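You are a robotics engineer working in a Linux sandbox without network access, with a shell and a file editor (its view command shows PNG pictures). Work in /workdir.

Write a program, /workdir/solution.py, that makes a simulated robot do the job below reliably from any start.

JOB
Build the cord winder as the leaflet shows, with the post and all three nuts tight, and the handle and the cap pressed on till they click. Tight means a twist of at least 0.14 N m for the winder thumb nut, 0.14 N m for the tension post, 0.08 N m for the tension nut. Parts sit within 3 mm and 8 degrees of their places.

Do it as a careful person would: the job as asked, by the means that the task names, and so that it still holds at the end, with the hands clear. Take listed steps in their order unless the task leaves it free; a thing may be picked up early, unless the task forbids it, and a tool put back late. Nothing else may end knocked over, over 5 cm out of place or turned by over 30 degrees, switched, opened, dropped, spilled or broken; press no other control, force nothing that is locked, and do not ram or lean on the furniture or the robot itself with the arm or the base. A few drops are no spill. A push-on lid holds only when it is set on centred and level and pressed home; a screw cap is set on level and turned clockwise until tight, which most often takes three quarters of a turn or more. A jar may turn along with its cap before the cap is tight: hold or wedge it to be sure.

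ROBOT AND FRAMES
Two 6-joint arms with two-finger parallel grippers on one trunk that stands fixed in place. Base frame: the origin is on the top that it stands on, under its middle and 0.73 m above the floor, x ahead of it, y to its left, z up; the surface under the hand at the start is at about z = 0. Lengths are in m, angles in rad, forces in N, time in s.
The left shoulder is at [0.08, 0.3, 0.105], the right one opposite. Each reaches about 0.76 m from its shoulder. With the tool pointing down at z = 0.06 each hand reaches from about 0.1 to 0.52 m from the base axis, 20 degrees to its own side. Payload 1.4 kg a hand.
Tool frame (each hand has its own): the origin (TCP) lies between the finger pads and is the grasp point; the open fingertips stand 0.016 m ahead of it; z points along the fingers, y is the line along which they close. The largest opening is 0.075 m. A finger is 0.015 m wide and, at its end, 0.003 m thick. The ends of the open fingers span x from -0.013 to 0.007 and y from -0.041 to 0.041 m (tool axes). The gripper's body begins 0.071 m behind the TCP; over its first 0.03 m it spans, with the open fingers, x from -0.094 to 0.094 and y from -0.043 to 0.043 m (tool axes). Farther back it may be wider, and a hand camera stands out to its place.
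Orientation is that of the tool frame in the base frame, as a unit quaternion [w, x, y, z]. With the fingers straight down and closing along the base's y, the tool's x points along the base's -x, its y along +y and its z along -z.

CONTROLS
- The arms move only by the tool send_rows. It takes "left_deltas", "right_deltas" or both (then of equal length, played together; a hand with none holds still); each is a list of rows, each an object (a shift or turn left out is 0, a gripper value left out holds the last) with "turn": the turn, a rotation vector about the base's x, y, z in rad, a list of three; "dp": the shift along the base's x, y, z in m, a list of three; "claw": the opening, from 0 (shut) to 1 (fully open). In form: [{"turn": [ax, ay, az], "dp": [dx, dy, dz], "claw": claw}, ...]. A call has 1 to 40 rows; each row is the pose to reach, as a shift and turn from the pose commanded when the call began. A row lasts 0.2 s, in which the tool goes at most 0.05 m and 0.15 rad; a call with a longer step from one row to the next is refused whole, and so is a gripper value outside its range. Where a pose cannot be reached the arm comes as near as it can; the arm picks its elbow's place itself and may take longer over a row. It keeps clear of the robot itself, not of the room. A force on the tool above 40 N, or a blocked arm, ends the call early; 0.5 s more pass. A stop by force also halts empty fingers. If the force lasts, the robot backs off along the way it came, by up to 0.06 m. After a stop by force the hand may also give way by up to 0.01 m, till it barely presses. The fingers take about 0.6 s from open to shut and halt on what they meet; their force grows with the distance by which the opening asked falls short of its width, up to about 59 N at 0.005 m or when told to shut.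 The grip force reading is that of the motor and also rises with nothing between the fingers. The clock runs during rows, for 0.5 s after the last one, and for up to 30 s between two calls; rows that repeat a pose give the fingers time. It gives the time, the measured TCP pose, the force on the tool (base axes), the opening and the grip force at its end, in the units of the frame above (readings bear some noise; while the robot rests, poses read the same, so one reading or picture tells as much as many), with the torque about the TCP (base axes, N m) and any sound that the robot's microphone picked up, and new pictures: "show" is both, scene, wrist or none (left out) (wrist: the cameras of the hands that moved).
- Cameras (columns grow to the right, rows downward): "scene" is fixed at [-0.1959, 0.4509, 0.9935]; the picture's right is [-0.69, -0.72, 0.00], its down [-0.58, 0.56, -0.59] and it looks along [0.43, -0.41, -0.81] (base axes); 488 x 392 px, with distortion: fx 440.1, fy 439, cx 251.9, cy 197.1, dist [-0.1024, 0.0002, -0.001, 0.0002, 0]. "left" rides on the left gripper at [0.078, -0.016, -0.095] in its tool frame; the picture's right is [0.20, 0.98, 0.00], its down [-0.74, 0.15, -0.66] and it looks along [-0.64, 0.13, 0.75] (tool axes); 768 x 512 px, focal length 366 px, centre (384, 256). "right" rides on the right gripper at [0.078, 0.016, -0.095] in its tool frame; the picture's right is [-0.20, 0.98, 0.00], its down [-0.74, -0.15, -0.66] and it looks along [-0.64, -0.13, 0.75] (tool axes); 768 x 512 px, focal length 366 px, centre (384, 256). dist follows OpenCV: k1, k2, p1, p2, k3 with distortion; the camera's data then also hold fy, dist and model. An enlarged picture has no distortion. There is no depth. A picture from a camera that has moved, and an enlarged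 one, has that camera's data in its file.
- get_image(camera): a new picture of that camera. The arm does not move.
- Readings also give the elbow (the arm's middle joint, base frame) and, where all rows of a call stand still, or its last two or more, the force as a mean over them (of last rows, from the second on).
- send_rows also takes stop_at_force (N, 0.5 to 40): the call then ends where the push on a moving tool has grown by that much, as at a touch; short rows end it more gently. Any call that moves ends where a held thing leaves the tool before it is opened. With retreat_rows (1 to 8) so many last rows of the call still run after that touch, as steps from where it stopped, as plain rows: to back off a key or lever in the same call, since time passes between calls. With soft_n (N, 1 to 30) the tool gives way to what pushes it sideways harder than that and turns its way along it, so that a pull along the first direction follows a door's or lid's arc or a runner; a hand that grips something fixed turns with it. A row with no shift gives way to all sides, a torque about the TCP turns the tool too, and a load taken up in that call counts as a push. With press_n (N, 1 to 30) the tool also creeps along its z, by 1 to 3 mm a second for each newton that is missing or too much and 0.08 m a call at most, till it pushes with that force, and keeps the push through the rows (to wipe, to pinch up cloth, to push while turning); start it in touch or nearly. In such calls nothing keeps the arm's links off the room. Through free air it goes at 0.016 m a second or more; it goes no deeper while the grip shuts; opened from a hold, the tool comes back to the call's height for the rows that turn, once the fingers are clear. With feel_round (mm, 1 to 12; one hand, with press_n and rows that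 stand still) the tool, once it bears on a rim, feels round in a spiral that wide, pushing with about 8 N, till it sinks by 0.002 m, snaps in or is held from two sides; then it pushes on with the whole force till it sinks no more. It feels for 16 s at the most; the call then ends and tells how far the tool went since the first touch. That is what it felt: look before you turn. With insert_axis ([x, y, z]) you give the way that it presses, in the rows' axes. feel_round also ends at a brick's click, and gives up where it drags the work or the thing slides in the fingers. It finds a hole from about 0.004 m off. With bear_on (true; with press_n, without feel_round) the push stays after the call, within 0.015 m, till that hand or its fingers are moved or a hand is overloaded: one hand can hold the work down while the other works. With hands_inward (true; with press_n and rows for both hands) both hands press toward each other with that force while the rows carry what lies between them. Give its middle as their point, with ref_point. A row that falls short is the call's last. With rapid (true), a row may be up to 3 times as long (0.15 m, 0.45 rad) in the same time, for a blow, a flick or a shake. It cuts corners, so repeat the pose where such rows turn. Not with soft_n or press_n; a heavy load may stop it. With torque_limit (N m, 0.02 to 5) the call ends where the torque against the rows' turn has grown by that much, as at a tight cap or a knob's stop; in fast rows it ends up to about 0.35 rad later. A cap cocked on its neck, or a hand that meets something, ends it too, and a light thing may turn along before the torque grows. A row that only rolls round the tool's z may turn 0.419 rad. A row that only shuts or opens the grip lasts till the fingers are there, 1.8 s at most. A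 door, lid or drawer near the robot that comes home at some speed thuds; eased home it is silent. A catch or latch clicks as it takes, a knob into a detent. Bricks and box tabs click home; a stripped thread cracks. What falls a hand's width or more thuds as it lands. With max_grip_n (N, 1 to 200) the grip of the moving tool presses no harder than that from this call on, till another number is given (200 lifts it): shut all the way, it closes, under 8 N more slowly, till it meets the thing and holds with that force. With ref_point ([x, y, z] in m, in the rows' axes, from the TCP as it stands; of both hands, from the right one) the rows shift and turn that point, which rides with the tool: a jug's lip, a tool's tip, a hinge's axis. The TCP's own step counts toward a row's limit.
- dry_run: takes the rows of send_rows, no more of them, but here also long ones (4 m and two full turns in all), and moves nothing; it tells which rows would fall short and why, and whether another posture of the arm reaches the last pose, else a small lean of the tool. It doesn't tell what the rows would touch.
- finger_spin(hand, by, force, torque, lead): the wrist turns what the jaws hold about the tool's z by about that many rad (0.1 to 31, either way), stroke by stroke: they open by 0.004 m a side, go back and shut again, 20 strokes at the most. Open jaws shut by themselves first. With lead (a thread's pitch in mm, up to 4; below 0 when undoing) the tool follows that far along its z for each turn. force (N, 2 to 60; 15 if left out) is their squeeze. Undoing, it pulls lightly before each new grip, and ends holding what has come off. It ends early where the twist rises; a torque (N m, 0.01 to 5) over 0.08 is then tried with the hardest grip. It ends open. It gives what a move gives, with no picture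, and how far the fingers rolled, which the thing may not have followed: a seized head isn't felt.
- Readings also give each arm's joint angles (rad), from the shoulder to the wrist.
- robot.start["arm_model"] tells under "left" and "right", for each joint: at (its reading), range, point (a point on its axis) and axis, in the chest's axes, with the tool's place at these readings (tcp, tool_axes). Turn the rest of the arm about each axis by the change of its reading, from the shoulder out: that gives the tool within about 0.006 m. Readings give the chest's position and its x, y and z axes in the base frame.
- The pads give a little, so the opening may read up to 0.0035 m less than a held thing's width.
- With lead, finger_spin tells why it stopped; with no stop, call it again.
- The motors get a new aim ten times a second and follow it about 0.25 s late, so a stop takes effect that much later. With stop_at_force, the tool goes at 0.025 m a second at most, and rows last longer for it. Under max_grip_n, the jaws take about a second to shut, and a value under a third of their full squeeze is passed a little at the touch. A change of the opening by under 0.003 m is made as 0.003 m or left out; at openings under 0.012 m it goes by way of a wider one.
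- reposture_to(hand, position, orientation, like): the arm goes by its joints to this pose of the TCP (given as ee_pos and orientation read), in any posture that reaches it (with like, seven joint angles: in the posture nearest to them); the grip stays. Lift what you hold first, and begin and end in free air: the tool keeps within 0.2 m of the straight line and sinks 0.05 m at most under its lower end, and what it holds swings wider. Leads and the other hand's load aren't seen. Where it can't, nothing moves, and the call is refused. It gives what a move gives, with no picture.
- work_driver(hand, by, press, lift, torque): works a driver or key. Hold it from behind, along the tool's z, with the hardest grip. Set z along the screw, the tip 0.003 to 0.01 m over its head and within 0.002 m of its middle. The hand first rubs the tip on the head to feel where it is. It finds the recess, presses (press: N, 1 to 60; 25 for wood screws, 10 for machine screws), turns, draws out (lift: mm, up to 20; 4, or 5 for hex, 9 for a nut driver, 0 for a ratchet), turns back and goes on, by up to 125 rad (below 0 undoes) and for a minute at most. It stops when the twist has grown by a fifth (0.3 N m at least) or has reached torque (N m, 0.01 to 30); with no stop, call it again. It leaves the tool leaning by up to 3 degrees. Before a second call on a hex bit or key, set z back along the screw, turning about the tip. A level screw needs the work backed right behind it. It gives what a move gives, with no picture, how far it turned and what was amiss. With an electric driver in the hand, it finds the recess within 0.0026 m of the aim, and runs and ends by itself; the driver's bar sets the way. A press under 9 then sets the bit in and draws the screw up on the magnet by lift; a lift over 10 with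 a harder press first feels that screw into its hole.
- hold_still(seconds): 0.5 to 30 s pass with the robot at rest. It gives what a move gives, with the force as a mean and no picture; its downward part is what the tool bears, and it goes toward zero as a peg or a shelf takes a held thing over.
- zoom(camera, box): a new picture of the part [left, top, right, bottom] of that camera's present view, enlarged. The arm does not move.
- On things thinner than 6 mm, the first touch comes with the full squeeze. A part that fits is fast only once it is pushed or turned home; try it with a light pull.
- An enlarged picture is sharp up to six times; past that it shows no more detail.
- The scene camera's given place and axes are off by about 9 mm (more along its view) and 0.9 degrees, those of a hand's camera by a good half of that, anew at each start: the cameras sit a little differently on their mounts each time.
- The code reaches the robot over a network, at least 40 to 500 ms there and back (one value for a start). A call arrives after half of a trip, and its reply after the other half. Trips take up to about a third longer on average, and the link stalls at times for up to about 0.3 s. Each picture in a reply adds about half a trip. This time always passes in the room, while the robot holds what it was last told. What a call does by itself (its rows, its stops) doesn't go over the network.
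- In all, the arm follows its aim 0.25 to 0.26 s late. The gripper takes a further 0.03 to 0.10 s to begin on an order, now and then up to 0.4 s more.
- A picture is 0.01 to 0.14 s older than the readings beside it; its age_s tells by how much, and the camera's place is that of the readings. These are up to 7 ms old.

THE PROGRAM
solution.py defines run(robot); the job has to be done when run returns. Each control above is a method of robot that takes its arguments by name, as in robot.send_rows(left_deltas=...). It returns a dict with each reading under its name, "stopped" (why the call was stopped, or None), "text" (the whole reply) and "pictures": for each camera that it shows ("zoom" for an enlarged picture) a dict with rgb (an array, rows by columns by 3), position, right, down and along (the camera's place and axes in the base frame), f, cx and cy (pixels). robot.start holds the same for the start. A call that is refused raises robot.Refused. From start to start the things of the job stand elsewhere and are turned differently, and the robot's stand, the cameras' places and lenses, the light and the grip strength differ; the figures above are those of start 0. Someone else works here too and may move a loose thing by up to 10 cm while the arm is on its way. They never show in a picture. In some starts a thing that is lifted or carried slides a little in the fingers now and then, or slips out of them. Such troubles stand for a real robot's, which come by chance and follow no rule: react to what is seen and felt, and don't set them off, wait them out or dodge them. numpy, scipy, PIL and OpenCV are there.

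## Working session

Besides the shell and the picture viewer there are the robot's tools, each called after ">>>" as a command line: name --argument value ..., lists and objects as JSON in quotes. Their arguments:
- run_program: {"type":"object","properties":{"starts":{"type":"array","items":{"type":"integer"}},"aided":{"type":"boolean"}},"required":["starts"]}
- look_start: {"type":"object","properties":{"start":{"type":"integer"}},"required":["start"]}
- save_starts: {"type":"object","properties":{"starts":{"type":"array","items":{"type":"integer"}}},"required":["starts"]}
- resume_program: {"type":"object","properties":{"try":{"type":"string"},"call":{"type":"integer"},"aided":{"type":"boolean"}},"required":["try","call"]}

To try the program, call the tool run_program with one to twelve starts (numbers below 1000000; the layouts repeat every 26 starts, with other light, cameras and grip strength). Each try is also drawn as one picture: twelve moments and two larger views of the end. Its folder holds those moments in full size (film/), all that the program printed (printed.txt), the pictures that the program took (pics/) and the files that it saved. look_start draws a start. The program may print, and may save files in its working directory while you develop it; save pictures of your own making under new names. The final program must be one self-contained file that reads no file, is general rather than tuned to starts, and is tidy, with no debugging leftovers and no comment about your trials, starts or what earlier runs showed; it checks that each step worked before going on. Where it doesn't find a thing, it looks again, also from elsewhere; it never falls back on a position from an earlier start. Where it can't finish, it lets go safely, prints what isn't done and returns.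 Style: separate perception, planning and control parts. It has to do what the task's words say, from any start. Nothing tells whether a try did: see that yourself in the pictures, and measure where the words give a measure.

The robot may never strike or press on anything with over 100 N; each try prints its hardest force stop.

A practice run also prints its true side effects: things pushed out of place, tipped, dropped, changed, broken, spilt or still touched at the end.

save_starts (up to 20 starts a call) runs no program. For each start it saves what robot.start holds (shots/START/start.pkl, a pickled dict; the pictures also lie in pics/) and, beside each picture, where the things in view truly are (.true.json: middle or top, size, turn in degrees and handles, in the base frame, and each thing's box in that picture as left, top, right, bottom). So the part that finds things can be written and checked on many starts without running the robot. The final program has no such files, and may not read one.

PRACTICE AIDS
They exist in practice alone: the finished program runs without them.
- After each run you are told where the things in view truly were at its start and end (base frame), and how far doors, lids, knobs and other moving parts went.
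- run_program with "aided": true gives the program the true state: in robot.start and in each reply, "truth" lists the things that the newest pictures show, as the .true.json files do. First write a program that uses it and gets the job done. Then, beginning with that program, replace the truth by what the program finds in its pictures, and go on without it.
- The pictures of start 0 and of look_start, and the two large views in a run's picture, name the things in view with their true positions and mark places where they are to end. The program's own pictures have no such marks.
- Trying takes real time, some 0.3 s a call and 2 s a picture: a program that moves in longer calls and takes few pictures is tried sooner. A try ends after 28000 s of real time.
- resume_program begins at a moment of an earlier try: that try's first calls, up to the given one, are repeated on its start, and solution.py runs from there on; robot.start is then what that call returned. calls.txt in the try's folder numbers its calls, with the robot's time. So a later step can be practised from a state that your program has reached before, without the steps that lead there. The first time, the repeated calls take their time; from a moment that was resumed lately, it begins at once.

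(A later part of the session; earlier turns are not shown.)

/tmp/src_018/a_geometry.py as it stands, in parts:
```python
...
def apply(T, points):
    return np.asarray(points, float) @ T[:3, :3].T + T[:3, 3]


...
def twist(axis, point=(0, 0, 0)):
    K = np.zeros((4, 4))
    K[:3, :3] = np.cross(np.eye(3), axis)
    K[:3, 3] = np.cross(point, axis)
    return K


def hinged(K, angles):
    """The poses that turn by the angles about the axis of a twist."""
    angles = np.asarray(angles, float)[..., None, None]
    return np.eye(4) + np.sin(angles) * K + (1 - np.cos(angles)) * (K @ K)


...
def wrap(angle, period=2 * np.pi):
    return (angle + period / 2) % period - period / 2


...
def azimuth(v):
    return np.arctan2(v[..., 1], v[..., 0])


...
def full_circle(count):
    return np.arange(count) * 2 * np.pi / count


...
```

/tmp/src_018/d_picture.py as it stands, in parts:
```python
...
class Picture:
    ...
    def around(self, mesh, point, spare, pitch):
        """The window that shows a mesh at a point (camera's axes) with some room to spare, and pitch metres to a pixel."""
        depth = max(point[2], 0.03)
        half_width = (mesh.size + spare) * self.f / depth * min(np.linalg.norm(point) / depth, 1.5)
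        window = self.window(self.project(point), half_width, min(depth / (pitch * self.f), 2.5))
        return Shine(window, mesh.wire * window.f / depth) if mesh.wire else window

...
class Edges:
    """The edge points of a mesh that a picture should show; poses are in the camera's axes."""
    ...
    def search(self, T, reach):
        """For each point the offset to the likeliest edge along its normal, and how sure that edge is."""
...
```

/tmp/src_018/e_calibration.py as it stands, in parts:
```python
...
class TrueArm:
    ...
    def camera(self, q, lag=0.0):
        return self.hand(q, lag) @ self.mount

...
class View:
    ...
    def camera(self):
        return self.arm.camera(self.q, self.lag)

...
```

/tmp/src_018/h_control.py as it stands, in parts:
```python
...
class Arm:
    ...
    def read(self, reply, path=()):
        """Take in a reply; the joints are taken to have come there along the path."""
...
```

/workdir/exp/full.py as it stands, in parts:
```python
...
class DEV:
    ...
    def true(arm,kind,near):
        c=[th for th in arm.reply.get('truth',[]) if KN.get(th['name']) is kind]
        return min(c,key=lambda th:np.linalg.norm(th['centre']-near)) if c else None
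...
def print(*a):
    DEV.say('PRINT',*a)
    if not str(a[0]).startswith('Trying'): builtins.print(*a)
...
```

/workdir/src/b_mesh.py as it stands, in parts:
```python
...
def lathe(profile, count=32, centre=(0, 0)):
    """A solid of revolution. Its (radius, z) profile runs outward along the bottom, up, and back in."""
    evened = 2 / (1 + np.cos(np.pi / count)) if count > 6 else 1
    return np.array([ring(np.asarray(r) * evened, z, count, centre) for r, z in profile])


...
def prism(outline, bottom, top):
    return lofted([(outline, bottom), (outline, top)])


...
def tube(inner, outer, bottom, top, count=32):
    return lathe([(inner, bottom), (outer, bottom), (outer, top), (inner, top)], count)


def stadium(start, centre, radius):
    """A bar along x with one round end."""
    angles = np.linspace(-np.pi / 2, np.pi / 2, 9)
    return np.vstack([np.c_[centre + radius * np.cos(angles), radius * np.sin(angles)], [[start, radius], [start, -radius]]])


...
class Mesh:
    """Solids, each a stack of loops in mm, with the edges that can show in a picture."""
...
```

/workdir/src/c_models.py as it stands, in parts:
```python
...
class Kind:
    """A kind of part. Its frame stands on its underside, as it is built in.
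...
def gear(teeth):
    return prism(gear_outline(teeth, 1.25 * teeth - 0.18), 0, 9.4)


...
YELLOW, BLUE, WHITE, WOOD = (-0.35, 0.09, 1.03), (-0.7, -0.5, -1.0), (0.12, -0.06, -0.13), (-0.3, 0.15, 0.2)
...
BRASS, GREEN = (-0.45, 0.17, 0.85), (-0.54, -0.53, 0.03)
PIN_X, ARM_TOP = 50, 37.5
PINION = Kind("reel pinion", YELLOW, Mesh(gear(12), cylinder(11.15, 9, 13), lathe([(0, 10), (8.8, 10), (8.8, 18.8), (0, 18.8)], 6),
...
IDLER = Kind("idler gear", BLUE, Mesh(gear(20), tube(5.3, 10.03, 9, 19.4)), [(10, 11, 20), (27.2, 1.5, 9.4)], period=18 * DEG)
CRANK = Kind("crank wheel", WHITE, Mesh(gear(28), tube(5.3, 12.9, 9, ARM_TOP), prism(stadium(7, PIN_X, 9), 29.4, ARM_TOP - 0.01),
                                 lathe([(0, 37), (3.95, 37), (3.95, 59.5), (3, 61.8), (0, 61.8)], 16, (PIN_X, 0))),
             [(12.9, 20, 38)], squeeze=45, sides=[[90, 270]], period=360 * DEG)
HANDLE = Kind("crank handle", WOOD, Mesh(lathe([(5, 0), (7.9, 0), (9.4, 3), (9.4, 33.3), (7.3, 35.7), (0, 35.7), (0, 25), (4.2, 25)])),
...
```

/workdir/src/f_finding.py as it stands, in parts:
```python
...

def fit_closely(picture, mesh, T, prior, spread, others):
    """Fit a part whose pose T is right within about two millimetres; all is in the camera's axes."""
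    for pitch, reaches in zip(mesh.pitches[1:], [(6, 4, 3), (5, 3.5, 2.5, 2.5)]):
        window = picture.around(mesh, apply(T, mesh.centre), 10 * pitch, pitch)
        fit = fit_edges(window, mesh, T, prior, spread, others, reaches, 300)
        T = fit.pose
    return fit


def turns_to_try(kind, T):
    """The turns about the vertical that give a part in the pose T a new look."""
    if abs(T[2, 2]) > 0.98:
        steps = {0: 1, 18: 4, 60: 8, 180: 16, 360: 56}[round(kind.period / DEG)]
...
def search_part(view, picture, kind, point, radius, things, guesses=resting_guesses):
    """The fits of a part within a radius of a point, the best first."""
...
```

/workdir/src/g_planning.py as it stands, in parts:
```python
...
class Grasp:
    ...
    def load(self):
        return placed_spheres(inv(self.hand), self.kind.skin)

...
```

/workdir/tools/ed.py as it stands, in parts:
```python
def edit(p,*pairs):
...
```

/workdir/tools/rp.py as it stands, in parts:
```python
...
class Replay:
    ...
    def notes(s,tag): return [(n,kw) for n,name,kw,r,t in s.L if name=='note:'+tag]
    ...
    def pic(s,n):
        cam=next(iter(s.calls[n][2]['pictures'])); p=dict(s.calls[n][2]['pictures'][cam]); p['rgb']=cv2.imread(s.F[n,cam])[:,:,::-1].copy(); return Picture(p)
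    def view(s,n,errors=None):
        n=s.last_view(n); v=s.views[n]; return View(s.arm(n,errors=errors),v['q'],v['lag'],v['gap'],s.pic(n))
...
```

```bash
cd /workdir; cat src/d_picture.py
```

```text
# ======================================================================================
# Perception: pictures and fitting shapes to them
# ======================================================================================

class Picture:
    """A pinhole picture with its colour gradients."""

    CHANNELS = np.array([[0.33, 0.34, 0.33], [1.0, -1.0, 0.0], [0.4, 0.4, -0.8]], np.float32)
    TONES = np.array([[0.33, 0.34, 0.33], [1.0, -1.0, 0.0], [0.5, 0.5, -1.0]], np.float32)

    def __init__(self, data):
        self.rgb = data["rgb"]
        self.height, self.width = self.rgb.shape[:2]
        self.f, self.centre = data["f"], np.array([data["cx"], data["cy"]]) - 0.5
        axes = np.array([data["right"], data["down"], data["along"]]).T
        self.read_pose = pose(data["position"], Rotation.from_matrix(axes).as_matrix())
        self.bounds = np.array([[0.0, 0.0], [self.width - 1, self.height - 1]])

    def window(self, middle, half_width, scale):
        """A square cut-out, rescaled; what lies outside the picture repeats its border."""
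        part = copy.copy(self)
        side = int(2 * half_width * scale) + 1
        corner = np.asarray(middle) - half_width
        source = self.rgb if scale > 0.7 else cv2.GaussianBlur(self.rgb, (0, 0), 0.4 / scale)
        part.rgb = cv2.warpAffine(source, np.c_[np.eye(2), -corner] * scale, (side, side), borderMode=cv2.BORDER_REPLICATE)
        part.height = part.width = side
        part.f, part.centre = self.f * scale, (self.centre - corner) * scale
        part.bounds = np.clip((self.bounds - corner) * scale, 0, side - 1)
        return part

    def around(self, mesh, point, spare, pitch):
        """The window that shows a mesh at a point (camera's axes) with some room to spare, and pitch metres to a pixel."""
        depth = max(point[2], 0.03)
        half_width = (mesh.size + spare) * self.f / depth * min(np.linalg.norm(point) / depth, 1.5)
        window = self.window(self.project(point), half_width, min(depth / (pitch * self.f), 2.5))
        return Shine(window, mesh.wire * window.f / depth) if mesh.wire else window

    def project(self, points):
        return self.f * points[..., :2] / np.maximum(points[..., 2:], 1e-3) + self.centre

    def rays(self, pixels):
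        flat = (np.asarray(pixels, float) - self.centre) / self.f
        return np.concatenate([flat, np.ones_like(flat[..., :1])], -1)

    def contains(self, pixels, border=0):
        return ((pixels >= self.bounds[0] + border) & (pixels <= self.bounds[1] - border)).all(-1)

    def paint(self, mask, mesh, T):
        """Fill in the mesh's outline."""
        seen = apply(T, mesh.vertices)
        quads = mesh.quads[mesh.facing(inv(T)[:3, 3])]
        corners = np.round(np.clip(self.project(seen), -2e4, 2e4) * 4).astype(np.int32)
        for quad in quads[(seen[quads, 2] > 0.005).all(1)]:
            cv2.fillConvexPoly(mask, corners[quad], 1, shift=2)
        return mask

    def tones(self):
        """Lightness, redness and warmth of each pixel, as logarithms."""
        return cv2.transform(np.log(cv2.GaussianBlur(self.rgb.astype(np.float32), (0, 0), 0.8) + 5), self.TONES)

    @functools.lru_cache(2)
    def gradients(self, blur):
        """The gradients of brightness and two colour differences along columns and rows, in units of the grain."""
        smooth = cv2.GaussianBlur(cv2.transform(self.rgb.astype(np.float32), self.CHANNELS), (0, 0), blur)
        dx, dy = (cv2.Sobel(smooth, cv2.CV_32F, *order, scale=1 / 8) for order in ((1, 0), (0, 1)))
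        grain = np.median(np.abs(dx[::4, ::4]), axis=(0, 1)) * 1.5 + 0.15 / blur
        return dx / grain, dy / grain

    @functools.lru_cache(1)
    def edge_maps(self):
        """For eight directions of the normal, how surely each pixel lies on such an edge."""
        dx, dy = self.gradients(1.0)
        xx, xy, yy = (np.einsum("ijk,ijk->ij", a, b) for a, b in ((dx, dx), (dx, dy), (dy, dy)))
        sure = 1 / (xx + yy + 25) / (xx + yy + 1e-6)
        return [sure * np.maximum((xx - yy) * np.float32(np.cos(a)) + 2 * xy * np.float32(np.sin(a)), 0) ** 2 for a in full_circle(8)]

    def edge_strength(self, pixels, normals, blur):
        """How strong an edge with the given normal is at each of the pixels (rows: normals)."""
        dx, dy = (sample(g, pixels) for g in self.gradients(blur))
        nx, ny = normals.astype(np.float32).T[:, :, None, None]
        across = np.sqrt(((dx * nx + dy * ny) ** 2).sum(-1))
        along = np.sqrt(((dx * ny - dy * nx) ** 2).sum(-1))
        return np.maximum(across - along, 0)


class Shine:
    """A window in which bright wires, some pixels wide, take the place of edges."""

    def __init__(self, window, width):
        self.f, self.project, self.rays, self.contains = window.f, window.project, window.rays, window.contains
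        sheen = np.log(window.rgb + np.float32(5)) @ np.float32([0, -0.45, 1])
        near, far = (cv2.GaussianBlur(sheen, (0, 0), share * width) for share in (0.2, 1.3))
        self.shine = cv2.GaussianBlur(np.tanh((near - far) / 0.08), (0, 0), 0.2 * width)

    def edge_maps(self):
        return [self.shine] * 8

    def edge_strength(self, pixels, *_):
        return 12 * np.maximum(sample(self.shine, pixels), 0)


def sample(image, pixels):
    pixels = np.ascontiguousarray(pixels, np.float32)
    flat = pixels.ndim == 2
    values = cv2.remap(image, pixels[None] if flat else pixels, None, cv2.INTER_LINEAR, borderMode=cv2.BORDER_REPLICATE)
    return values[0] if flat else values


def direction_bins(normals):
    return np.round(azimuth(normals) * 8 / np.pi).astype(int) % 8


class Edges:
    """The edge points of a mesh that a picture should show; poses are in the camera's axes."""

    def __init__(self, picture, mesh, T, others=(), count=400):
        eye = inv(T)[:3, 3]
        points, directions, spacing = mesh.edge_points(eye, count)
        seen = apply(T, points)
        keep = ~mesh.hides(eye, points)
        self.unhidden = max(keep.sum(), 1)
        keep &= (seen[:, 2] > 0.02) & picture.contains(picture.project(seen), 3)
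        for other, place in others:
            back = inv(place)
            keep[keep] = ~other.hides(back[:3, 3], apply(back, seen[keep]))
        self.keep = keep
        self.picture, self.mesh = picture, mesh
        self.points, self.directions, self.length = points[keep], directions[keep], spacing * keep.sum()

    def __len__(self):
        return len(self.points)

    def drawn(self, T):
        """Pixels, and normals that point away from the front face."""
        seen = apply(T, self.points)
        pixels = self.picture.project(seen)
        tangent = unit(self.picture.project(seen + 1e-4 * self.directions @ T[:3, :3].T) - pixels)
        return pixels, np.c_[-tangent[:, 1], tangent[:, 0]]

    def jacobian(self, T, normals):
        """How each point moves along its normal with a step of the pose."""
        seen = apply(T, self.points)
        pull = np.c_[normals, -np.einsum("ij,ij->i", normals, seen[:, :2]) / seen[:, 2]] * self.picture.f / seen[:, 2:]
        return np.hstack([pull, np.cross(seen - T[:3, 3], pull)])

    def search(self, T, reach):
        """For each point the offset to the likeliest edge along its normal, and how sure that edge is."""
        pixels, normals = self.drawn(T)
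        blur = 1.0 if reach < 7 else 1.6
        spacing = max(0.5, reach / 16)
        steps = np.arange(-reach - spacing, reach + 1.5 * spacing, spacing)
        strength = self.picture.edge_strength(pixels[:, None] + steps[:, None] * normals[:, None], normals, blur)
        before, middle, after = strength[:, :-2], strength[:, 1:-1], strength[:, 2:]
        merit = (middle > before) * (middle >= after) * np.log1p((middle / 3) ** 2) * np.exp(-1.5 * (steps[1:-1] / reach) ** 2)
        rows, best = np.arange(len(pixels)), merit.argmax(1)
        before, middle, after = before[rows, best], middle[rows, best], after[rows, best]
        offsets = steps[1 + best] + spacing * np.clip(0.5 * (after - before) / np.maximum(2 * middle - before - after, 1e-6), -0.5, 0.5)
        sureness = (merit[rows, best] > 0) * middle ** 3 / (middle ** 3 + 4 ** 3)
        return offsets, sureness, normals


class Fit:
    """A mesh's pose in the camera's axes, with the information that the picture gave.

    support: the share of its edges that were found; visible: the share of them that is in view.
    evidence: the length of the edges found, less that of the edges missed, by which rival fits are compared."""

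    def __init__(self, T, information, support, visible, length):
        self.pose, self.information, self.support, self.visible = T, information, support, visible
        self.evidence = (support - 0.33) * length


def fit_edges(picture, mesh, T, prior, spread, others=(), reaches=(10, 6, 4, 2.5, 2), count=400):
    """Refine the pose T. The prior pose holds with the covariance spread (of a step of six numbers)."""
    firmness = np.linalg.inv(spread)
    edges = None
    for turn, reach in enumerate(reaches):
        if turn % 2 == 0:
            edges = Edges(picture, mesh, T, others, count)
        if len(edges) < 8:
            return Fit(T, np.zeros((6, 6)), 0.0, 0.0, 0.0)
        offsets, sureness, normals = edges.search(T, reach)
        J = edges.jacobian(T, normals)
        scale, away, step = max(0.3 * reach, 0.6), difference(T, prior), np.zeros(6)
        worth = min(1.0, 40 / len(edges)) / scale ** 2
        for _ in range(5):
            agreement = sureness / (1 + ((offsets - J @ step) / scale) ** 2) ** 1.5
            information = (J.T * agreement) @ J * worth
            step = np.linalg.solve(information + firmness, J.T @ (agreement * offsets) * worth - firmness @ away)
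        T = nudged(T, step)
    support = (sureness * (np.abs(offsets - J @ step) < 1.2)).mean()
    return Fit(T, information, support, len(edges) / edges.unhidden, edges.length)


def slide_search(picture, mesh, T, radius, others=(), count=160):
    """Slide the mesh's edges over the picture by up to radius pixels. Gives the best score and its pose."""
    return max((slide(picture, mesh, each, radius, others, count) for each in T @ mesh.phases), key=lambda item: item[0])


def slide(picture, mesh, T, radius, others, count):
    edges = Edges(picture, mesh, T, others, count)
    if len(edges) < 12:
        return 0.0, T
    pixels, normals = edges.drawn(T)
    maps, side = picture.edge_maps(), 2 * radius + 1
    score = np.zeros((side, side), np.float32)
    for (u, v), k in zip(np.round(pixels).astype(int) - radius, direction_bins(normals)):
        patch = maps[k][max(v, 0):v + side, max(u, 0):u + side]
        score[max(-v, 0):, max(-u, 0):][:patch.shape[0], :patch.shape[1]] += patch
    _, best, _, place = cv2.minMaxLoc(score)
    middle = apply(T, mesh.centre)
    aim = picture.rays(picture.project(middle) + np.array(place) - radius)
    return best / len(edges), turned(T, swing_between(middle, aim), about=np.zeros(3))
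```

```bash
cd /workdir; cat tools/rp.py tools/t19.py; cat src/b_mesh.py | sed -n 1,125p
```

```text
# replay helpers
import sys; sys.path.insert(0,'/workdir/tools')
import dev,numpy as np,glob,pickle,time
dev.one_thread()
np.set_printoptions(suppress=True,linewidth=200,precision=1)
dev.load_src(globals())
class _D:
    def __getattr__(s,k): return lambda *a,**kw:None
DEV=_D()
KBN={k.name:k for k in KIT}
class Replay:
    def __init__(s,run):
        s.run=run if '/' in run else '/workdir/runs/'+run; s.L=dev.read_log(s.run); s.F=dev.pic_files(s.run)
        s.start=s.L[0][3]
        for p in s.start['pictures'].values(): p['rgb']=np.zeros((512,768,3),np.uint8)
        s.views={n:kw for n,name,kw,r,t in s.L if name=='note:view'}
        s.calls={n:(name,kw,r) for n,name,kw,r,t in s.L if not name.startswith('note')}
    def notes(s,tag): return [(n,kw) for n,name,kw,r,t in s.L if name=='note:'+tag]
    def last_view(s,n,side=None): return max(m for m,v in s.views.items() if m<=n and side in(None,v['side']))
    def arm(s,n,side=None,errors=None):
        v=s.views[s.last_view(n,side)]; A=TrueArm(v['side'],s.start); A.set_errors(v['errors'] if errors is None else errors); A.mount=v['mount']; return A
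    def things(s,n):
        return [Thing(KBN[k].mesh,T.astype(float),KBN[k]) if k in KBN else Thing(globals()[k],T.astype(float)) for k,T in s.views[s.last_view(n)]['things']]
    def pic(s,n):
        cam=next(iter(s.calls[n][2]['pictures'])); p=dict(s.calls[n][2]['pictures'][cam]); p['rgb']=cv2.imread(s.F[n,cam])[:,:,::-1].copy(); return Picture(p)
    def view(s,n,errors=None):
        n=s.last_view(n); v=s.views[n]; return View(s.arm(n,errors=errors),v['q'],v['lag'],v['gap'],s.pic(n))
    def hand(s,n,side):
        A=s.arm(n,side); return A.hand(A.kinematics.from_reply(s.calls[n][2]))
def name_of(t): return t.kind.name if t.kind else next(n for n,m in globals().items() if m is t.mesh)
# replay load fits of one kind
exec(open('/workdir/tools/rp.py').read())
kind=KBN[sys.argv[1]]
for pat in sys.argv[2:]:
  for run in sorted(glob.glob('/workdir/runs/%s*'%pat)):
    R=Replay(run); last=-99
    for n,kw in R.notes('load'):
        if kw['kind']!=kind.name: continue
        fresh=abs(kw['hand'][2,1])<1e-6
        if not fresh: continue
        v=R.view(kw['view']); U=np.array([1e3]*3+[1/DEG]*3)
        f=fit_load(v,R.pic(n),kind,kw['hand']); foot=lambda T:(kw['hand']@v.arm.mount@T)
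        print(run[-11:],n,'lean %3.0f w %2.0f'%(180-tilt_of(kw['hand'])/DEG,v.gap*1e3),'old %.2f'%kw['fit'][1],difference(foot(kw['fit'][0]),np.eye(4))*U,'new %.2f'%f.support,difference(foot(f.pose),np.eye(4))*U)


# ======================================================================================
# Shapes
# ======================================================================================

def ring(radius, z, count, centre=(0, 0)):
    """A loop of points in mm; radius is a number or one number for each point."""
    angles = full_circle(count)
    return np.c_[centre[0] + radius * np.cos(angles), centre[1] + radius * np.sin(angles), np.full(count, z)]


def lathe(profile, count=32, centre=(0, 0)):
    """A solid of revolution. Its (radius, z) profile runs outward along the bottom, up, and back in."""
    evened = 2 / (1 + np.cos(np.pi / count)) if count > 6 else 1
    return np.array([ring(np.asarray(r) * evened, z, count, centre) for r, z in profile])


def cylinder(radius, bottom, top, count=24, centre=(0, 0)):
    return lathe([(0, bottom), (radius, bottom), (radius, top), (0, top)], count, centre)


def lofted(sections):
    """A solid through star-shaped, anticlockwise outlines, each with its height."""
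    loops = np.array([np.c_[outline, np.full(len(outline), z)] for outline, z in sections], float)
    caps = np.repeat(loops[[0, -1]].mean(1, keepdims=True), loops.shape[1], 1)
    return np.concatenate([caps[:1], loops, caps[1:]])


def prism(outline, bottom, top):
    return lofted([(outline, bottom), (outline, top)])


def rounded_box(x0, x1, y0, y1, radius=0.0):
    steps = np.linspace(0, np.pi / 2, 5 if radius else 1)
    corners = [(x1 - radius, y1 - radius), (x0 + radius, y1 - radius),
               (x0 + radius, y0 + radius), (x1 - radius, y0 + radius)]
    return np.array([(x + radius * np.cos(a + k * np.pi / 2), y + radius * np.sin(a + k * np.pi / 2))
                     for k, (x, y) in enumerate(corners) for a in steps])


def box(x0, x1, y0, y1, bottom, top):
    return prism(rounded_box(x0, x1, y0, y1), bottom, top)


def tube(inner, outer, bottom, top, count=32):
    return lathe([(inner, bottom), (outer, bottom), (outer, top), (inner, top)], count)


def stadium(start, centre, radius):
    """A bar along x with one round end."""
    angles = np.linspace(-np.pi / 2, np.pi / 2, 9)
    return np.vstack([np.c_[centre + radius * np.cos(angles), radius * np.sin(angles)], [[start, radius], [start, -radius]]])


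def on_end(loops):
    """A solid with its x and z exchanged."""
    return loops[:, ::-1, ::-1]


def hexagon(across_flats, count=36):
    """The radii of a hexagon that has a corner on x."""
    return across_flats / 2 / np.cos(wrap(full_circle(count) + np.pi / 6, np.pi / 3))


def blocks_of(loops):
    """Upright boxes with rounded corners that hold a solid, each as its middle, half sizes and corner radius."""
    level = np.ptp(loops[..., 2], axis=1).max() < 1e-6
    slabs = [loops[i:i + 2] for i in range(len(loops) - 1) if loops[i + 1, 0, 2] > loops[i, 0, 2]] if level else [loops]
    for slab in slabs:
        low, high = slab.min((0, 1)), slab.max((0, 1))
        middle, half = (low + high) / 2, (high - low) / 2
        is_round = np.linalg.norm(slab[..., :2] - middle[:2], axis=-1).max() < 1.05 * half[:2].max()
        yield np.r_[middle, half, half[:2].min() if is_round else 0] * MM


def gear_outline(teeth, pitch_radius):
    """Teeth given by their half widths at three radii, the first tooth along x."""
    flank = np.array([(pitch_radius + rise, half) for rise, half in TOOTH])
    tooth = np.vstack([flank * [1, -1], flank[::-1]])
    return np.vstack([tooth @ rot(EZ * k * 2 * np.pi / teeth)[:2, :2].T for k in range(teeth)])


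class Mesh:
    """Solids, each a stack of loops in mm, with the edges that can show in a picture."""

    wire, phases = 0.0, np.eye(4)[None]

    def __init__(self, *solids, crease=38 * DEG):
        self.solids = solids
        vertices, quads, edges, sides, used = [], [], [], [], 0
        for loops in solids:
            here = used + np.arange(loops.shape[0] * loops.shape[1]).reshape(loops.shape[:2])
            beside, above = np.roll(here, -1, 1), np.roll(here, -1, 0)
            quads.append(np.stack([here, beside, np.roll(beside, -1, 0), above], -1).reshape(-1, 4))
            edges += [np.stack([here, beside], -1), np.stack([above, here], -1)]
            sides += [np.stack([here, np.roll(here, 1, 0)], -1), np.stack([here, np.roll(here, 1, 1)], -1)]
            vertices.append(loops.reshape(-1, 3) * MM)
            used += here.size
        self.vertices, self.quads = np.vstack(vertices), np.vstack(quads)
        corners = self.vertices[self.quads]
        areas = np.cross(corners[:, 2] - corners[:, 0], corners[:, 3] - corners[:, 1])
        self.normals, self.middles = unit(areas), corners.mean(1)
        self.areas = np.linalg.norm(areas, axis=1) / 2
        edges, sides = (np.vstack([a.reshape(-1, 2) for a in group]) for group in (edges, sides))
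        real = (self.areas[sides] > 1e-11).all(1)
        self.edges, self.sides = edges[real], sides[real]
        self.sharp = np.einsum("ij,ij->i", *self.normals[self.sides.T]) < np.cos(crease)
        self.centre = (self.vertices.min(0) + self.vertices.max(0)) / 2
        self.size = np.linalg.norm(self.vertices - self.centre, axis=1).max()
        # The metres to a pixel at which it is searched for, fitted roughly and fitted finely.
        self.pitches = np.clip(self.size / 34, 0.25 * MM, 0.9 * MM) * np.array([1.3, 1, 1 / 2.4])
        self.blocks = [block for loops in solids for block in blocks_of(loops)]

    def distance(self, points):
        """Roughly how far points are from the mesh, below zero inside; bores count as filled."""
        nearest = np.inf
        for block in self.blocks:
            x, y, z = (np.abs(points - block[:3]) - block[3:6] + [block[6], block[6], 0]).T
            side = np.hypot(np.maximum(x, 0), np.maximum(y, 0)) + np.minimum(np.maximum(x, y), 0) - block[6]
            outside = np.hypot(np.maximum(side, 0), np.maximum(z, 0))
            nearest = np.minimum(nearest, outside + np.minimum(np.maximum(side, z), 0))
        return nearest

    def centre_of_mass(self):
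```

```bash
cd /workdir; cat src/f_scanning.py
```

```text
# ======================================================================================
# Perception: what lies on the table
# ======================================================================================

def grown(mask, pixels):
    """A mask widened by some pixels, or narrowed if they are fewer than none."""
    disc = cv2.getStructuringElement(cv2.MORPH_ELLIPSE, (2 * abs(int(pixels)) + 1,) * 2)
    return (cv2.dilate if pixels > 0 else cv2.erode)(mask.astype(np.uint8), disc) > 0


def tones_against_table(view):
    """A view's tones less those of the table; the grey fingers tell what the table looks like in this light."""
    tones = view.picture.tones()
    fingers = grown(view.picture.paint(np.zeros(tones.shape[:2], np.uint8), *view.hand_parts[0]), -4)
    table, samples = np.median(tones[fingers], axis=0) + np.float32([0.74, 0.12, 0.28]), tones[::6, ::6].reshape(-1, 3)
    for reach in (0.1, 0.06):
        near = samples[np.linalg.norm((samples - table) * [0.2, 1, 1], axis=1) < reach]
        table = np.median(near, axis=0) if len(near) > 200 else table
    return tones - table


def even_ground(tones, region, tone, leeway):
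    """Where in a region the tones are those of a ground that changes only slowly about a tone."""
    def near(reference, reach):
        away = tones - reference
        return region & (np.hypot(away[..., 1], away[..., 2]) < reach * leeway) & (away[..., 0] > -0.7) & (away[..., 0] < 0.6)

    weights = near(tone, 1.4).astype(np.float32)[..., None]
    sums = cv2.blur(np.concatenate([tones * weights, weights], -1), (81, 81))
    return near((sums[..., :3] + 0.02 * tone) / (sums[..., 3:] + 0.02), 1.0)


@functools.lru_cache(2)
def face_and_features(mesh):
    """The top face of the plate or the board, and what stands on it."""
    slab, *features = mesh.solids
    return Mesh(np.concatenate([slab[2:] - [0, 0, 0.1], slab[2:]])[[1, 0, 2, 3]]), Mesh(*features, *[LETTERING] * (mesh is PLATE))


class Scan:
    """A wide view, taken apart into bare ground, known things and what is strange."""

    def __init__(self, view):
        self.view, self.tones = view, tones_against_table(view)
        self.hand = view.hand_mask(view.picture, 7)
        slopes = sum(cv2.Sobel(self.tones, cv2.CV_32F, *order, scale=1 / 8) ** 2 for order in ((1, 0), (0, 1))).sum(-1)
        self.sharp = slopes > 0.035 ** 2 + 12 * np.median(slopes[::4, ::4])
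        self.table = grown(grown(even_ground(self.tones, ~self.hand, np.zeros(3, np.float32), 0.07) & ~self.sharp, -3), 3)
        self.known = self.strange = np.zeros_like(self.hand)
        self.colours = {}

    def outline(self, mesh, T):
        return self.view.picture.paint(np.zeros(self.hand.shape, np.uint8), mesh, inv(self.view.camera) @ T) > 0

    def coloured(self, kind):
        """Where the picture has the colour of a kind of part."""
        if kind.tone.tobytes() not in self.colours:
            hues, hue = self.tones[..., 1:], kind.tone[1:]
            away = hues - np.clip(hues @ hue / (hue @ hue), 1, 1.3)[..., None] * hue
            alike = np.hypot(away[..., 0], away[..., 1]) < 0.09 + 0.3 * np.linalg.norm(hue)
            self.colours[kind.tone.tobytes()] = alike & (np.abs(self.tones[..., 0] - kind.tone[0]) < 0.6) & ~self.table
        return self.colours[kind.tone.tobytes()]

    def scale(self, point):
        """Pixels to a metre at a point."""
        return self.view.picture.f / max(apply(inv(self.view.camera), point)[2], 0.05)

    def bare_on(self, fixture):
        """Where the plate or the board shows as it is, with nothing on it."""
        margin = 2 + 2.5 * MM * self.scale(fixture.middle)
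        face, features = (self.outline(mesh, fixture.pose) for mesh in face_and_features(fixture.mesh))
        inside = grown(face, -margin) & ~grown(features, margin) & ~self.hand
        rest = grown(self.outline(fixture.mesh, fixture.pose), margin) & ~inside
        if inside.sum() < 200:
            return rest
        tone = np.median(self.tones[inside], axis=0)
        hues, hue = self.tones[..., 1:], tone[1:]
        away = hues - np.clip(hues @ hue / (hue @ hue), 0, 1)[..., None] * hue
        return even_ground(self.tones, inside, tone, 0.1) & ~self.sharp | rest & (np.hypot(away[..., 0], away[..., 1]) < 0.13)

    def hidden(self, things):
        """What the hand, its arm and the tall fixtures hide."""
        mask = self.outline(UPPER_ARM, self.view.arm.links(self.view.q)[1])
        for thing in things:
            if thing.mesh in (SHOULDER, POLE, LEAFLET, CONE, FOLDED_ARM):
                mask |= self.outline(thing.mesh, thing.pose)
        return grown(mask, 6) | self.hand

    def explain(self, part):
        """Strike a part off what is strange."""
        self.known = self.known | grown(self.outline(part.mesh, part.pose), 3 + 3.5 * MM * self.scale(part.middle))
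        self.strange = self.strange & ~self.known

    def compare(self, things, tabletop):
        """Mark as strange what none of the things explains; tabletop holds the search grid's cells on the table."""
        for thing in things:
            if thing.kind:
                self.explain(thing)
            elif thing.mesh in (PLATE, BOARD):
                self.known = self.known | self.bare_on(thing)
        ground = self.view.on_level(np.indices(self.hand.shape[::-1]).T, 5 * MM)
        strange = tabletop[SEARCH_GRID.index(ground)] & ~self.table & ~self.hidden(things) & ~self.known
        self.strange = grown(grown(grown(strange, 2), -4), 2)

    def plain(self, part, things):
        """Where a part is not hidden by the hand or by another thing."""
        covers = [self.outline(mesh, self.view.camera @ T) for mesh, T in hiding(self.view, things, part.middle, part.mesh.size)
                  if mesh not in (PLATE, BOARD) and np.linalg.norm(apply(T, mesh.centre)) < self.distance(part.middle) + 20 * MM]
        return ~self.hand & ~np.any(covers, axis=0)

    def distance(self, point):
        return np.linalg.norm(point - self.view.camera[:3, 3])

    def lacks(self, part, things):
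        """Whether the place of a part is in plain view and has nothing of its colour."""
        if self.distance(part.middle) > 0.5 or not self.view.picture.contains(self.view.pixels(part.middle), 25):
            return False
        place = grown(self.outline(part.mesh, part.pose), 6 * MM * self.scale(part.middle))
        plain = place & self.plain(part, things) & ~self.hidden(things)
        return plain.sum() > 0.8 * place.sum() and (plain & self.coloured(part.kind)).sum() < 0.03 * place.sum()

    def has_colour(self, part, things):
        """Whether what can be seen of a fitted part has its colour."""
        inside = self.outline(part.mesh, part.pose) & self.plain(part, [thing for thing in things if thing.middle[2] > part.middle[2]])
        DEV.say('  colour', inside.sum(), self.coloured(part.kind)[inside].mean() if inside.any() else 0)  #DEV
        return inside.any() and self.coloured(part.kind)[inside].mean() > 0.25

    def leads(self, blob):
        """The kinds of part that a patch of the picture may show, each with the point at which to look for it."""
        found = {}
        for kind in dict.fromkeys(KIT):
            piece = (blob & self.coloured(kind)).astype(np.float32)
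            left, top, width, height = cv2.boundingRect(piece.astype(np.uint8))
            scale = self.scale(self.view.on_level([left + width / 2, top + height / 2], 10 * MM))
            if piece.sum() > (0.12 * kind.mesh.size ** 2 + 10e-6) * scale ** 2 and max(width, height) < 0.17 * scale:
                pixel = cv2.minMaxLoc(cv2.stackBlur(piece, (2 * int(1.3 * kind.mesh.size * scale) + 1,) * 2))[3]
                found[kind] = self.view.on_level(pixel, 5 * MM + kind.mesh.centre[2] / 2)
        return found

    def bears_out(self, part, support):
        """Whether a fitted part fills a patch of its own colour that ends at its outline and is strange enough."""
        inside, scale = self.outline(part.mesh, part.pose) & ~self.hand, self.scale(part.middle)
        around = grown(inside, 4 + 5 * MM * scale) & ~grown(inside, 2 + 1.5 * MM * scale)
        coloured = self.coloured(part.kind)
        if not inside.any():
            return False
        DEV.share = np.array([coloured[inside].mean(), self.strange[inside].mean(), (coloured & ~self.known)[around].mean()])  #DEV
        needed = (0.15 if support > 0.5 else 0.3) if part.kind in (HANDLE, CORE, POST) else 0.55
        return coloured[inside].mean() > 0.4 and self.strange[inside].mean() > needed and (coloured & ~self.known)[around].mean() < 0.3


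def blobs_of(mask):
    """The connected patches of a mask, the largest first."""
    count, labels, stats, _ = cv2.connectedComponentsWithStats(mask.astype(np.uint8))
    return [labels == i for i in sorted(range(1, count), key=lambda i: -stats[i, cv2.CC_STAT_AREA])[:30]]


def tabletop_of(bare):
    """The cells of the search grid that lie on the table, from those that were seen bare."""
    patches = blobs_of(grown(grown(bare, -2), 2))
    cells = np.argwhere(np.any([patch for patch in patches if patch.sum() > 0.2 * patches[0].sum()], axis=0))
    hull = cv2.convexHull(cells[:, ::-1].astype(np.int32))
    return grown(cv2.fillConvexPoly(np.zeros(bare.shape, np.uint8), hull, 1), -2)


def possible_cones(stand, bare, tabletop):
    """The foremost places beside the leaflet at which cones of cord may stand, as the table was not seen bare there."""
    covered = (ndimage.distance_transform_edt(~bare) * SEARCH_GRID.pitch > 41 * MM) & grown(tabletop, 30)
    cones = []
    for x in np.r_[-625:-264:30, 265:720:20]:
        points = apply(stand, lattice([x], np.arange(-15, 110, 5), [0]) * MM)
        cones += [upright(*point[:2]) for point in points[covered[SEARCH_GRID.index(points)]][:1]]
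    return cones


def likely_parts(view, picture, leads, things, guesses):
    """Of the kinds that the leads name, the parts that fit an enlarged picture and their supports, the likeliest first."""
    fits = [(fit, kind) for kind, point in leads.items()
            for fit in search_part(view, picture, kind, point, 9 * MM + 0.4 * kind.mesh.size, things, guesses)[:1]
            if fit.support > kind.clarity + 0.05 * (guesses is leaning_guesses) and fit.visible > 0.7]
    fits.sort(key=lambda item: -item[0].evidence)
    DEV.fits = {kind: fit for fit, kind in fits}  #DEV
    return [(Thing(kind.mesh, view.camera @ fit.pose, kind), fit.support) for fit, kind in fits]


class Poll:
    """How a part lies, as several views tell it."""

    def __init__(self, kind):
        self.kind, self.votes = kind, []

    def alike(self, a, b):
        agreement = a[:3, 2] @ b[:3, 2]
        return (abs(agreement) if self.kind.reversible else agreement) > 0.95 and (self.kind is not CRANK or a[:3, 0] @ b[:3, 0] > 0.95)

    def add(self, view, fits, weight):
        fresh = []
        for fit in fits:
            T = view.camera @ fit.pose
            if fit.support > 0.33 and not any(self.alike(T, other) for other, _ in fresh):
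                fresh.append((T, weight * (fit.support - 0.27) * max(fit.evidence, 0) / max(fits[0].evidence, 1e-9)))
        self.votes += fresh

    def result(self):
        """The likeliest pose, and by how much it leads."""
        totals = [sum(weight for other, weight in self.votes if self.alike(T, other)) + 1e-3 * own for T, own in self.votes]
        best = self.votes[int(np.argmax(totals))][0]
        rivals = [total for (T, _), total in zip(self.votes, totals) if not self.alike(T, best)]
        return best @ self.kind.flip if self.kind.reversible and best[2, 2] < 0 else best, max(totals) - max(rivals, default=0.0)
```

```bash
cd /workdir; cat > /tmp/e.py <<'EOF'
exec(open('/workdir/tools/ed.py').read())
edit('c_models.py',('''CRANK = Kind("crank wheel", WHITE, Mesh(gear(28), tube(5.3, 12.9, 9, ARM_TOP), prism(stadium(7, PIN_X, 9), 29.4, ARM_TOP - 0.01),
                                 lathe([(0, 37), (3.95, 37), (3.95, 59.5), (3, 61.8), (0, 61.8)], 16, (PIN_X, 0))),
''','''CRANK_ARM = Mesh(prism(stadium(7, PIN_X, 9), 29.4, ARM_TOP - 0.01),
                 lathe([(0, 37), (3.95, 37), (3.95, 59.5), (3, 61.8), (0, 61.8)], 16, (PIN_X, 0)))
CRANK = Kind("crank wheel", WHITE, Mesh(gear(CRANK_TEETH), tube(5.3, 12.9, 9, ARM_TOP), *CRANK_ARM.solids),
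'''),('PIN_X, ARM_TOP = 50, 37.5','PIN_X, ARM_TOP, CRANK_TEETH = 50, 37.5, 28'))
edit('f_finding.py',('''def fit_closely(''','''def turn_to_arm(picture, T, others):
    """The turn by whole teeth that lays the arm of a crank wheel, in the pose T, on the one in the picture."""
    window = picture.around(CRANK.mesh, apply(T, ARM_TOP * MM * EZ), 25 * MM, 0.6 * MM)

    def evidence(turn):
        edges = Edges(window, CRANK_ARM, T @ turn, others, 150)
        if len(edges) < 8:
            return 0.0
        offsets, sureness, _ = edges.search(T @ turn, 3)
        return (np.mean(sureness * (np.abs(offsets) < 2)) - 0.2) * edges.length

    return max(hinged(twist(EZ), full_circle(CRANK_TEETH)), key=evidence)


def fit_closely('''),('''        T = fit.pose
    return fit


def turns_to_try''','''        T = fit.pose
        if mesh is CRANK.mesh and pitch > mesh.pitches[-1]:
            T, prior = np.array([T, prior]) @ turn_to_arm(picture, T, others)
    return fit


def turns_to_try'''))
EOF
python /tmp/e.py
cat > tools/t20.py <<'EOF'
# replay crank inspections; compare yaw with the truth
exec(open('/workdir/tools/rp.py').read())
for pat in sys.argv[1:]:
  for run in sorted(glob.glob('/workdir/runs/%s*'%pat)):
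    R=Replay(run); out=[]
    for n,kw in R.notes('inspect'):
        if kw['kind']!=CRANK.name or kw['fit'] is None: continue
        v=R.view(kw['view'],kw['errors']); th=[t for t in R.calls[kw['view']][2].get('truth',[]) if t['name']=='crank wheel']
        if not th: continue
        things=[t for t in R.things(n) if t.kind is not CRANK]
        t=time.time(); fits=search_part(v,R.pic(n),CRANK,apply(kw['pose'],CRANK.mesh.centre),16*MM,things)
        e=lambda T:wrap(azimuth((v.camera@T)[:3,0])-th[0]['yaw']*DEG)/DEG
        out.append('%d old %.0f/%.2f new '%(n,e(kw['fit'][0]),kw['fit'][1])+' '.join('%.0f/%.2f'%(e(f.pose),f.support) for f in fits[:2]))
    print(run[-11:],' | '.join(out))
EOF
python tools/t20.py 018 017
```

```text
018_start52 174 old 180/0.74 new 180/0.74 180/0.73
018_start53 152 old 179/0.75 new 179/0.75 179/0.75
018_start55 166 old -179/0.71 new -179/0.72 -179/0.71
018_start56 202 old -179/0.74 new -179/0.74 -179/0.73
018_start57 238 old -25/0.59 new -180/0.74 -180/0.74 | 241 old -180/0.70 new -180/0.70 -180/0.69 | 244 old 52/0.56 new -180/0.70 -180/0.69 | 248 old 1/0.58 new -180/0.76 -180/0.76
018_start58 179 old 180/0.71 new 180/0.71 180/0.70
018_start59 192 old 179/0.65 new 179/0.65 179/0.64
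018_start60 208 old 180/0.76 new 180/0.77 180/0.76
018_start61 205 old -76/0.53 new -179/0.68 -179/0.68 | 208 old -179/0.68 new -179/0.68 -179/0.68 | 212 old -179/0.68 new -179/0.68 -179/0.68
018_start62 198 old 179/0.73 new 179/0.73 179/0.72
018_start63 174 old 179/0.76 new 179/0.76 179/0.76
018_start64 191 old 177/0.74 new 177/0.74 177/0.73 | 210 old 177/0.75 new 177/0.77 177/0.75
017_start26 170 old 180/0.75 new 180/0.75 180/0.74
017_start27 154 old -147/0.08 new -163/0.05 164/0.06 | 157 old -46/0.08 new 62/0.10 88/0.09 | 160 old -67/0.10 new 95/0.06 148/0.09 | 163 old -19/0.06 new 113/0.05 40/0.07 | 173 old 179/0.73 new 179/0.73 179/0.73
017_start28 172 old -179/0.71 new -179/0.71 -179/0.71
017_start29 163 old -179/0.75 new -179/0.75 -179/0.75
017_start30 204 old -179/0.80 new -179/0.80 -179/0.79
017_start31 
017_start32 187 old -180/0.77 new -180/0.77 -180/0.76
017_start33 184 old 179/0.67 new 179/0.67 179/0.67
017_start35 269 old -179/0.76 new -179/0.76 -179/0.75
017_start36 177 old 179/0.71 new 179/0.71 179/0.71
017_start37 173 old 179/0.73 new 179/0.73 179/0.73 | 182 old 9/0.05 new -175/0.11 179/0.04 | 185 old -4/0.17 new -49/0.06 125/0.07 | 189 old -65/0.17 new 5/0.19 20/0.16 | 192 old -80/0.06 new -91/0.13 -134/0.13 | 198 old 179/0.76 new 179/0.76 179/0.76
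017_start38 184 old 172/0.15 new -38/0.11 -133/0.09 | 187 old 61/0.15 new 77/0.06 60/0.13 | 194 old 178/0.66 new 178/0.66 178/0.66
```

```bash
cd /workdir; ls runs/018_start63 runs/018_start63/film; cat runs/018_start63/printed.txt | tail -5; python - <<'EOF'
import json,glob
f=sorted(glob.glob('shots/0/pics/*scene*.true.json'))[0]
d=json.load(open(f))
for t in (d if isinstance(d,list) else d.get('things',d)): print(str(t)[:260])
EOF
```

```text
runs/018_start63:
calls.txt
film
film.png
log.pkl
log.txt
pics
printed.txt
solution.py

runs/018_start63/film:
00_0s.png
01_68s.png
02_113s.png
03_200s.png
04_332s.png
05_462s.png
06_711s.png
07_934s.png
08_1155s.png
09_1429s.png
10_1674s.png
11_2036s.png
The cord winder is built.
cpu 191 mem 217
{'name': 'crank wheel', 'centre': [0.36, 0.375, 0.031], 'size': [0.096, 0.074, 0.062], 'yaw': 93.0, 'tilt': 0, 'foot_top_z': [0.0, 0.062], 'box': [104, 265, 137, 305]}
{'name': 'idler gear', 'centre': [0.113, 0.041, 0.01], 'size': [0.054, 0.054, 0.02], 'yaw': -129.0, 'tilt': 0, 'foot_top_z': [0.0, 0.02], 'box': [278, 261, 300, 282]}
{'name': 'reel pinion', 'centre': [0.378, -0.035, 0.035], 'size': [0.034, 0.034, 0.07], 'yaw': 163.0, 'tilt': 0, 'foot_top_z': [0.0, 0.07], 'box': [235, 177, 247, 199]}
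{'name': 'drive flange', 'centre': [0.37, -0.268, 0.006], 'size': [0.056, 0.056, 0.012], 'yaw': -70.0, 'tilt': 0, 'foot_top_z': [0.0, 0.012], 'box': [291, 147, 309, 161]}
{'name': 'tension disc', 'centre': [0.254, -0.345, 0.02], 'size': [0.028, 0.028, 0.005], 'yaw': -90.0, 'tilt': 180, 'foot_top_z': [0.017, 0.022], 'box': [341, 155, 351, 162]}
{'name': 'tension disc', 'centre': [0.254, -0.41, 0.023], 'size': [0.028, 0.028, 0.005], 'yaw': -90.0, 'tilt': 0, 'foot_top_z': [0.021, 0.026], 'box': [355, 143, 365, 150]}
{'name': 'cord guide', 'centre': [0.37, -0.472, 0.041], 'size': [0.008, 0.018, 0.057], 'yaw': -90.0, 'tilt': 0, 'foot_top_z': [0.013, 0.069], 'box': [341, 106, 349, 119]}
{'name': 'idler cap', 'centre': [0.297, 0.078, 0.006], 'size': [0.018, 0.018, 0.011], 'yaw': -105.0, 'tilt': 0, 'foot_top_z': [0.0, 0.011], 'box': [226, 231, 233, 238]}
{'name': 'crank handle', 'centre': [0.137, 0.191, 0.009], 'size': [0.019, 0.019, 0.036], 'yaw': -176.0, 'tilt': 89, 'foot_top_z': [0.0, 0.019], 'box': [231, 295, 246, 310]}
{'name': 'winder thumb nut', 'centre': [0.432, -0.392, 0.007], 'size': [0.024, 0.024, 0.014], 'yaw': 179.0, 'tilt': 0, 'foot_top_z': [0.0, 0.014], 'box': [308, 119, 316, 127]}
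{'name': 'tension post', 'centre': [0.192, -0.563, 0.009], 'size': [0.018, 0.018, 0.07], 'yaw': -130.0, 'tilt': 90, 'foot_top_z': [0.0, 0.018], 'box': [396, 133, 415, 140]}
{'name': 'tension nut', 'centre': [0.19, -0.183, 0.007], 'size': [0.02, 0.02, 0.013], 'yaw': 134.0, 'tilt': 0, 'foot_top_z': [0.0, 0.013], 'box': [322, 199, 330, 207]}
{'name': 'winder parts board', 'centre': [0.295, -0.398, 0.013], 'size': [0.185, 0.226, 0.025], 'yaw': -90.0, 'tilt': 0, 'foot_top_z': [0.0, 0.025], 'box': [299, 112, 373, 182]}
{'name': 'cord winder leaflet', 'centre': [0.541, -0.149, 0.133], 'size': [0.42, 0.193, 0.265], 'yaw': -86.0, 'tilt': 0, 'foot_top_z': [0.0, 0.265], 'box': [154, 35, 301, 200]}
{'name': 'cord cone', 'centre': [0.6, -0.43, 0.083], 'size': [0.095, 0.095, 0.165], 'yaw': -90.0, 'tilt': 0, 'foot_top_z': [0.0, 0.165]}
{'name': 'cord cone', 'centre': [0.59, -0.545, 0.083], 'size': [0.095, 0.095, 0.165], 'yaw': -90.0, 'tilt': 0, 'foot_top_z': [0.0, 0.165], 'box': [303, 58, 322, 86]}
```

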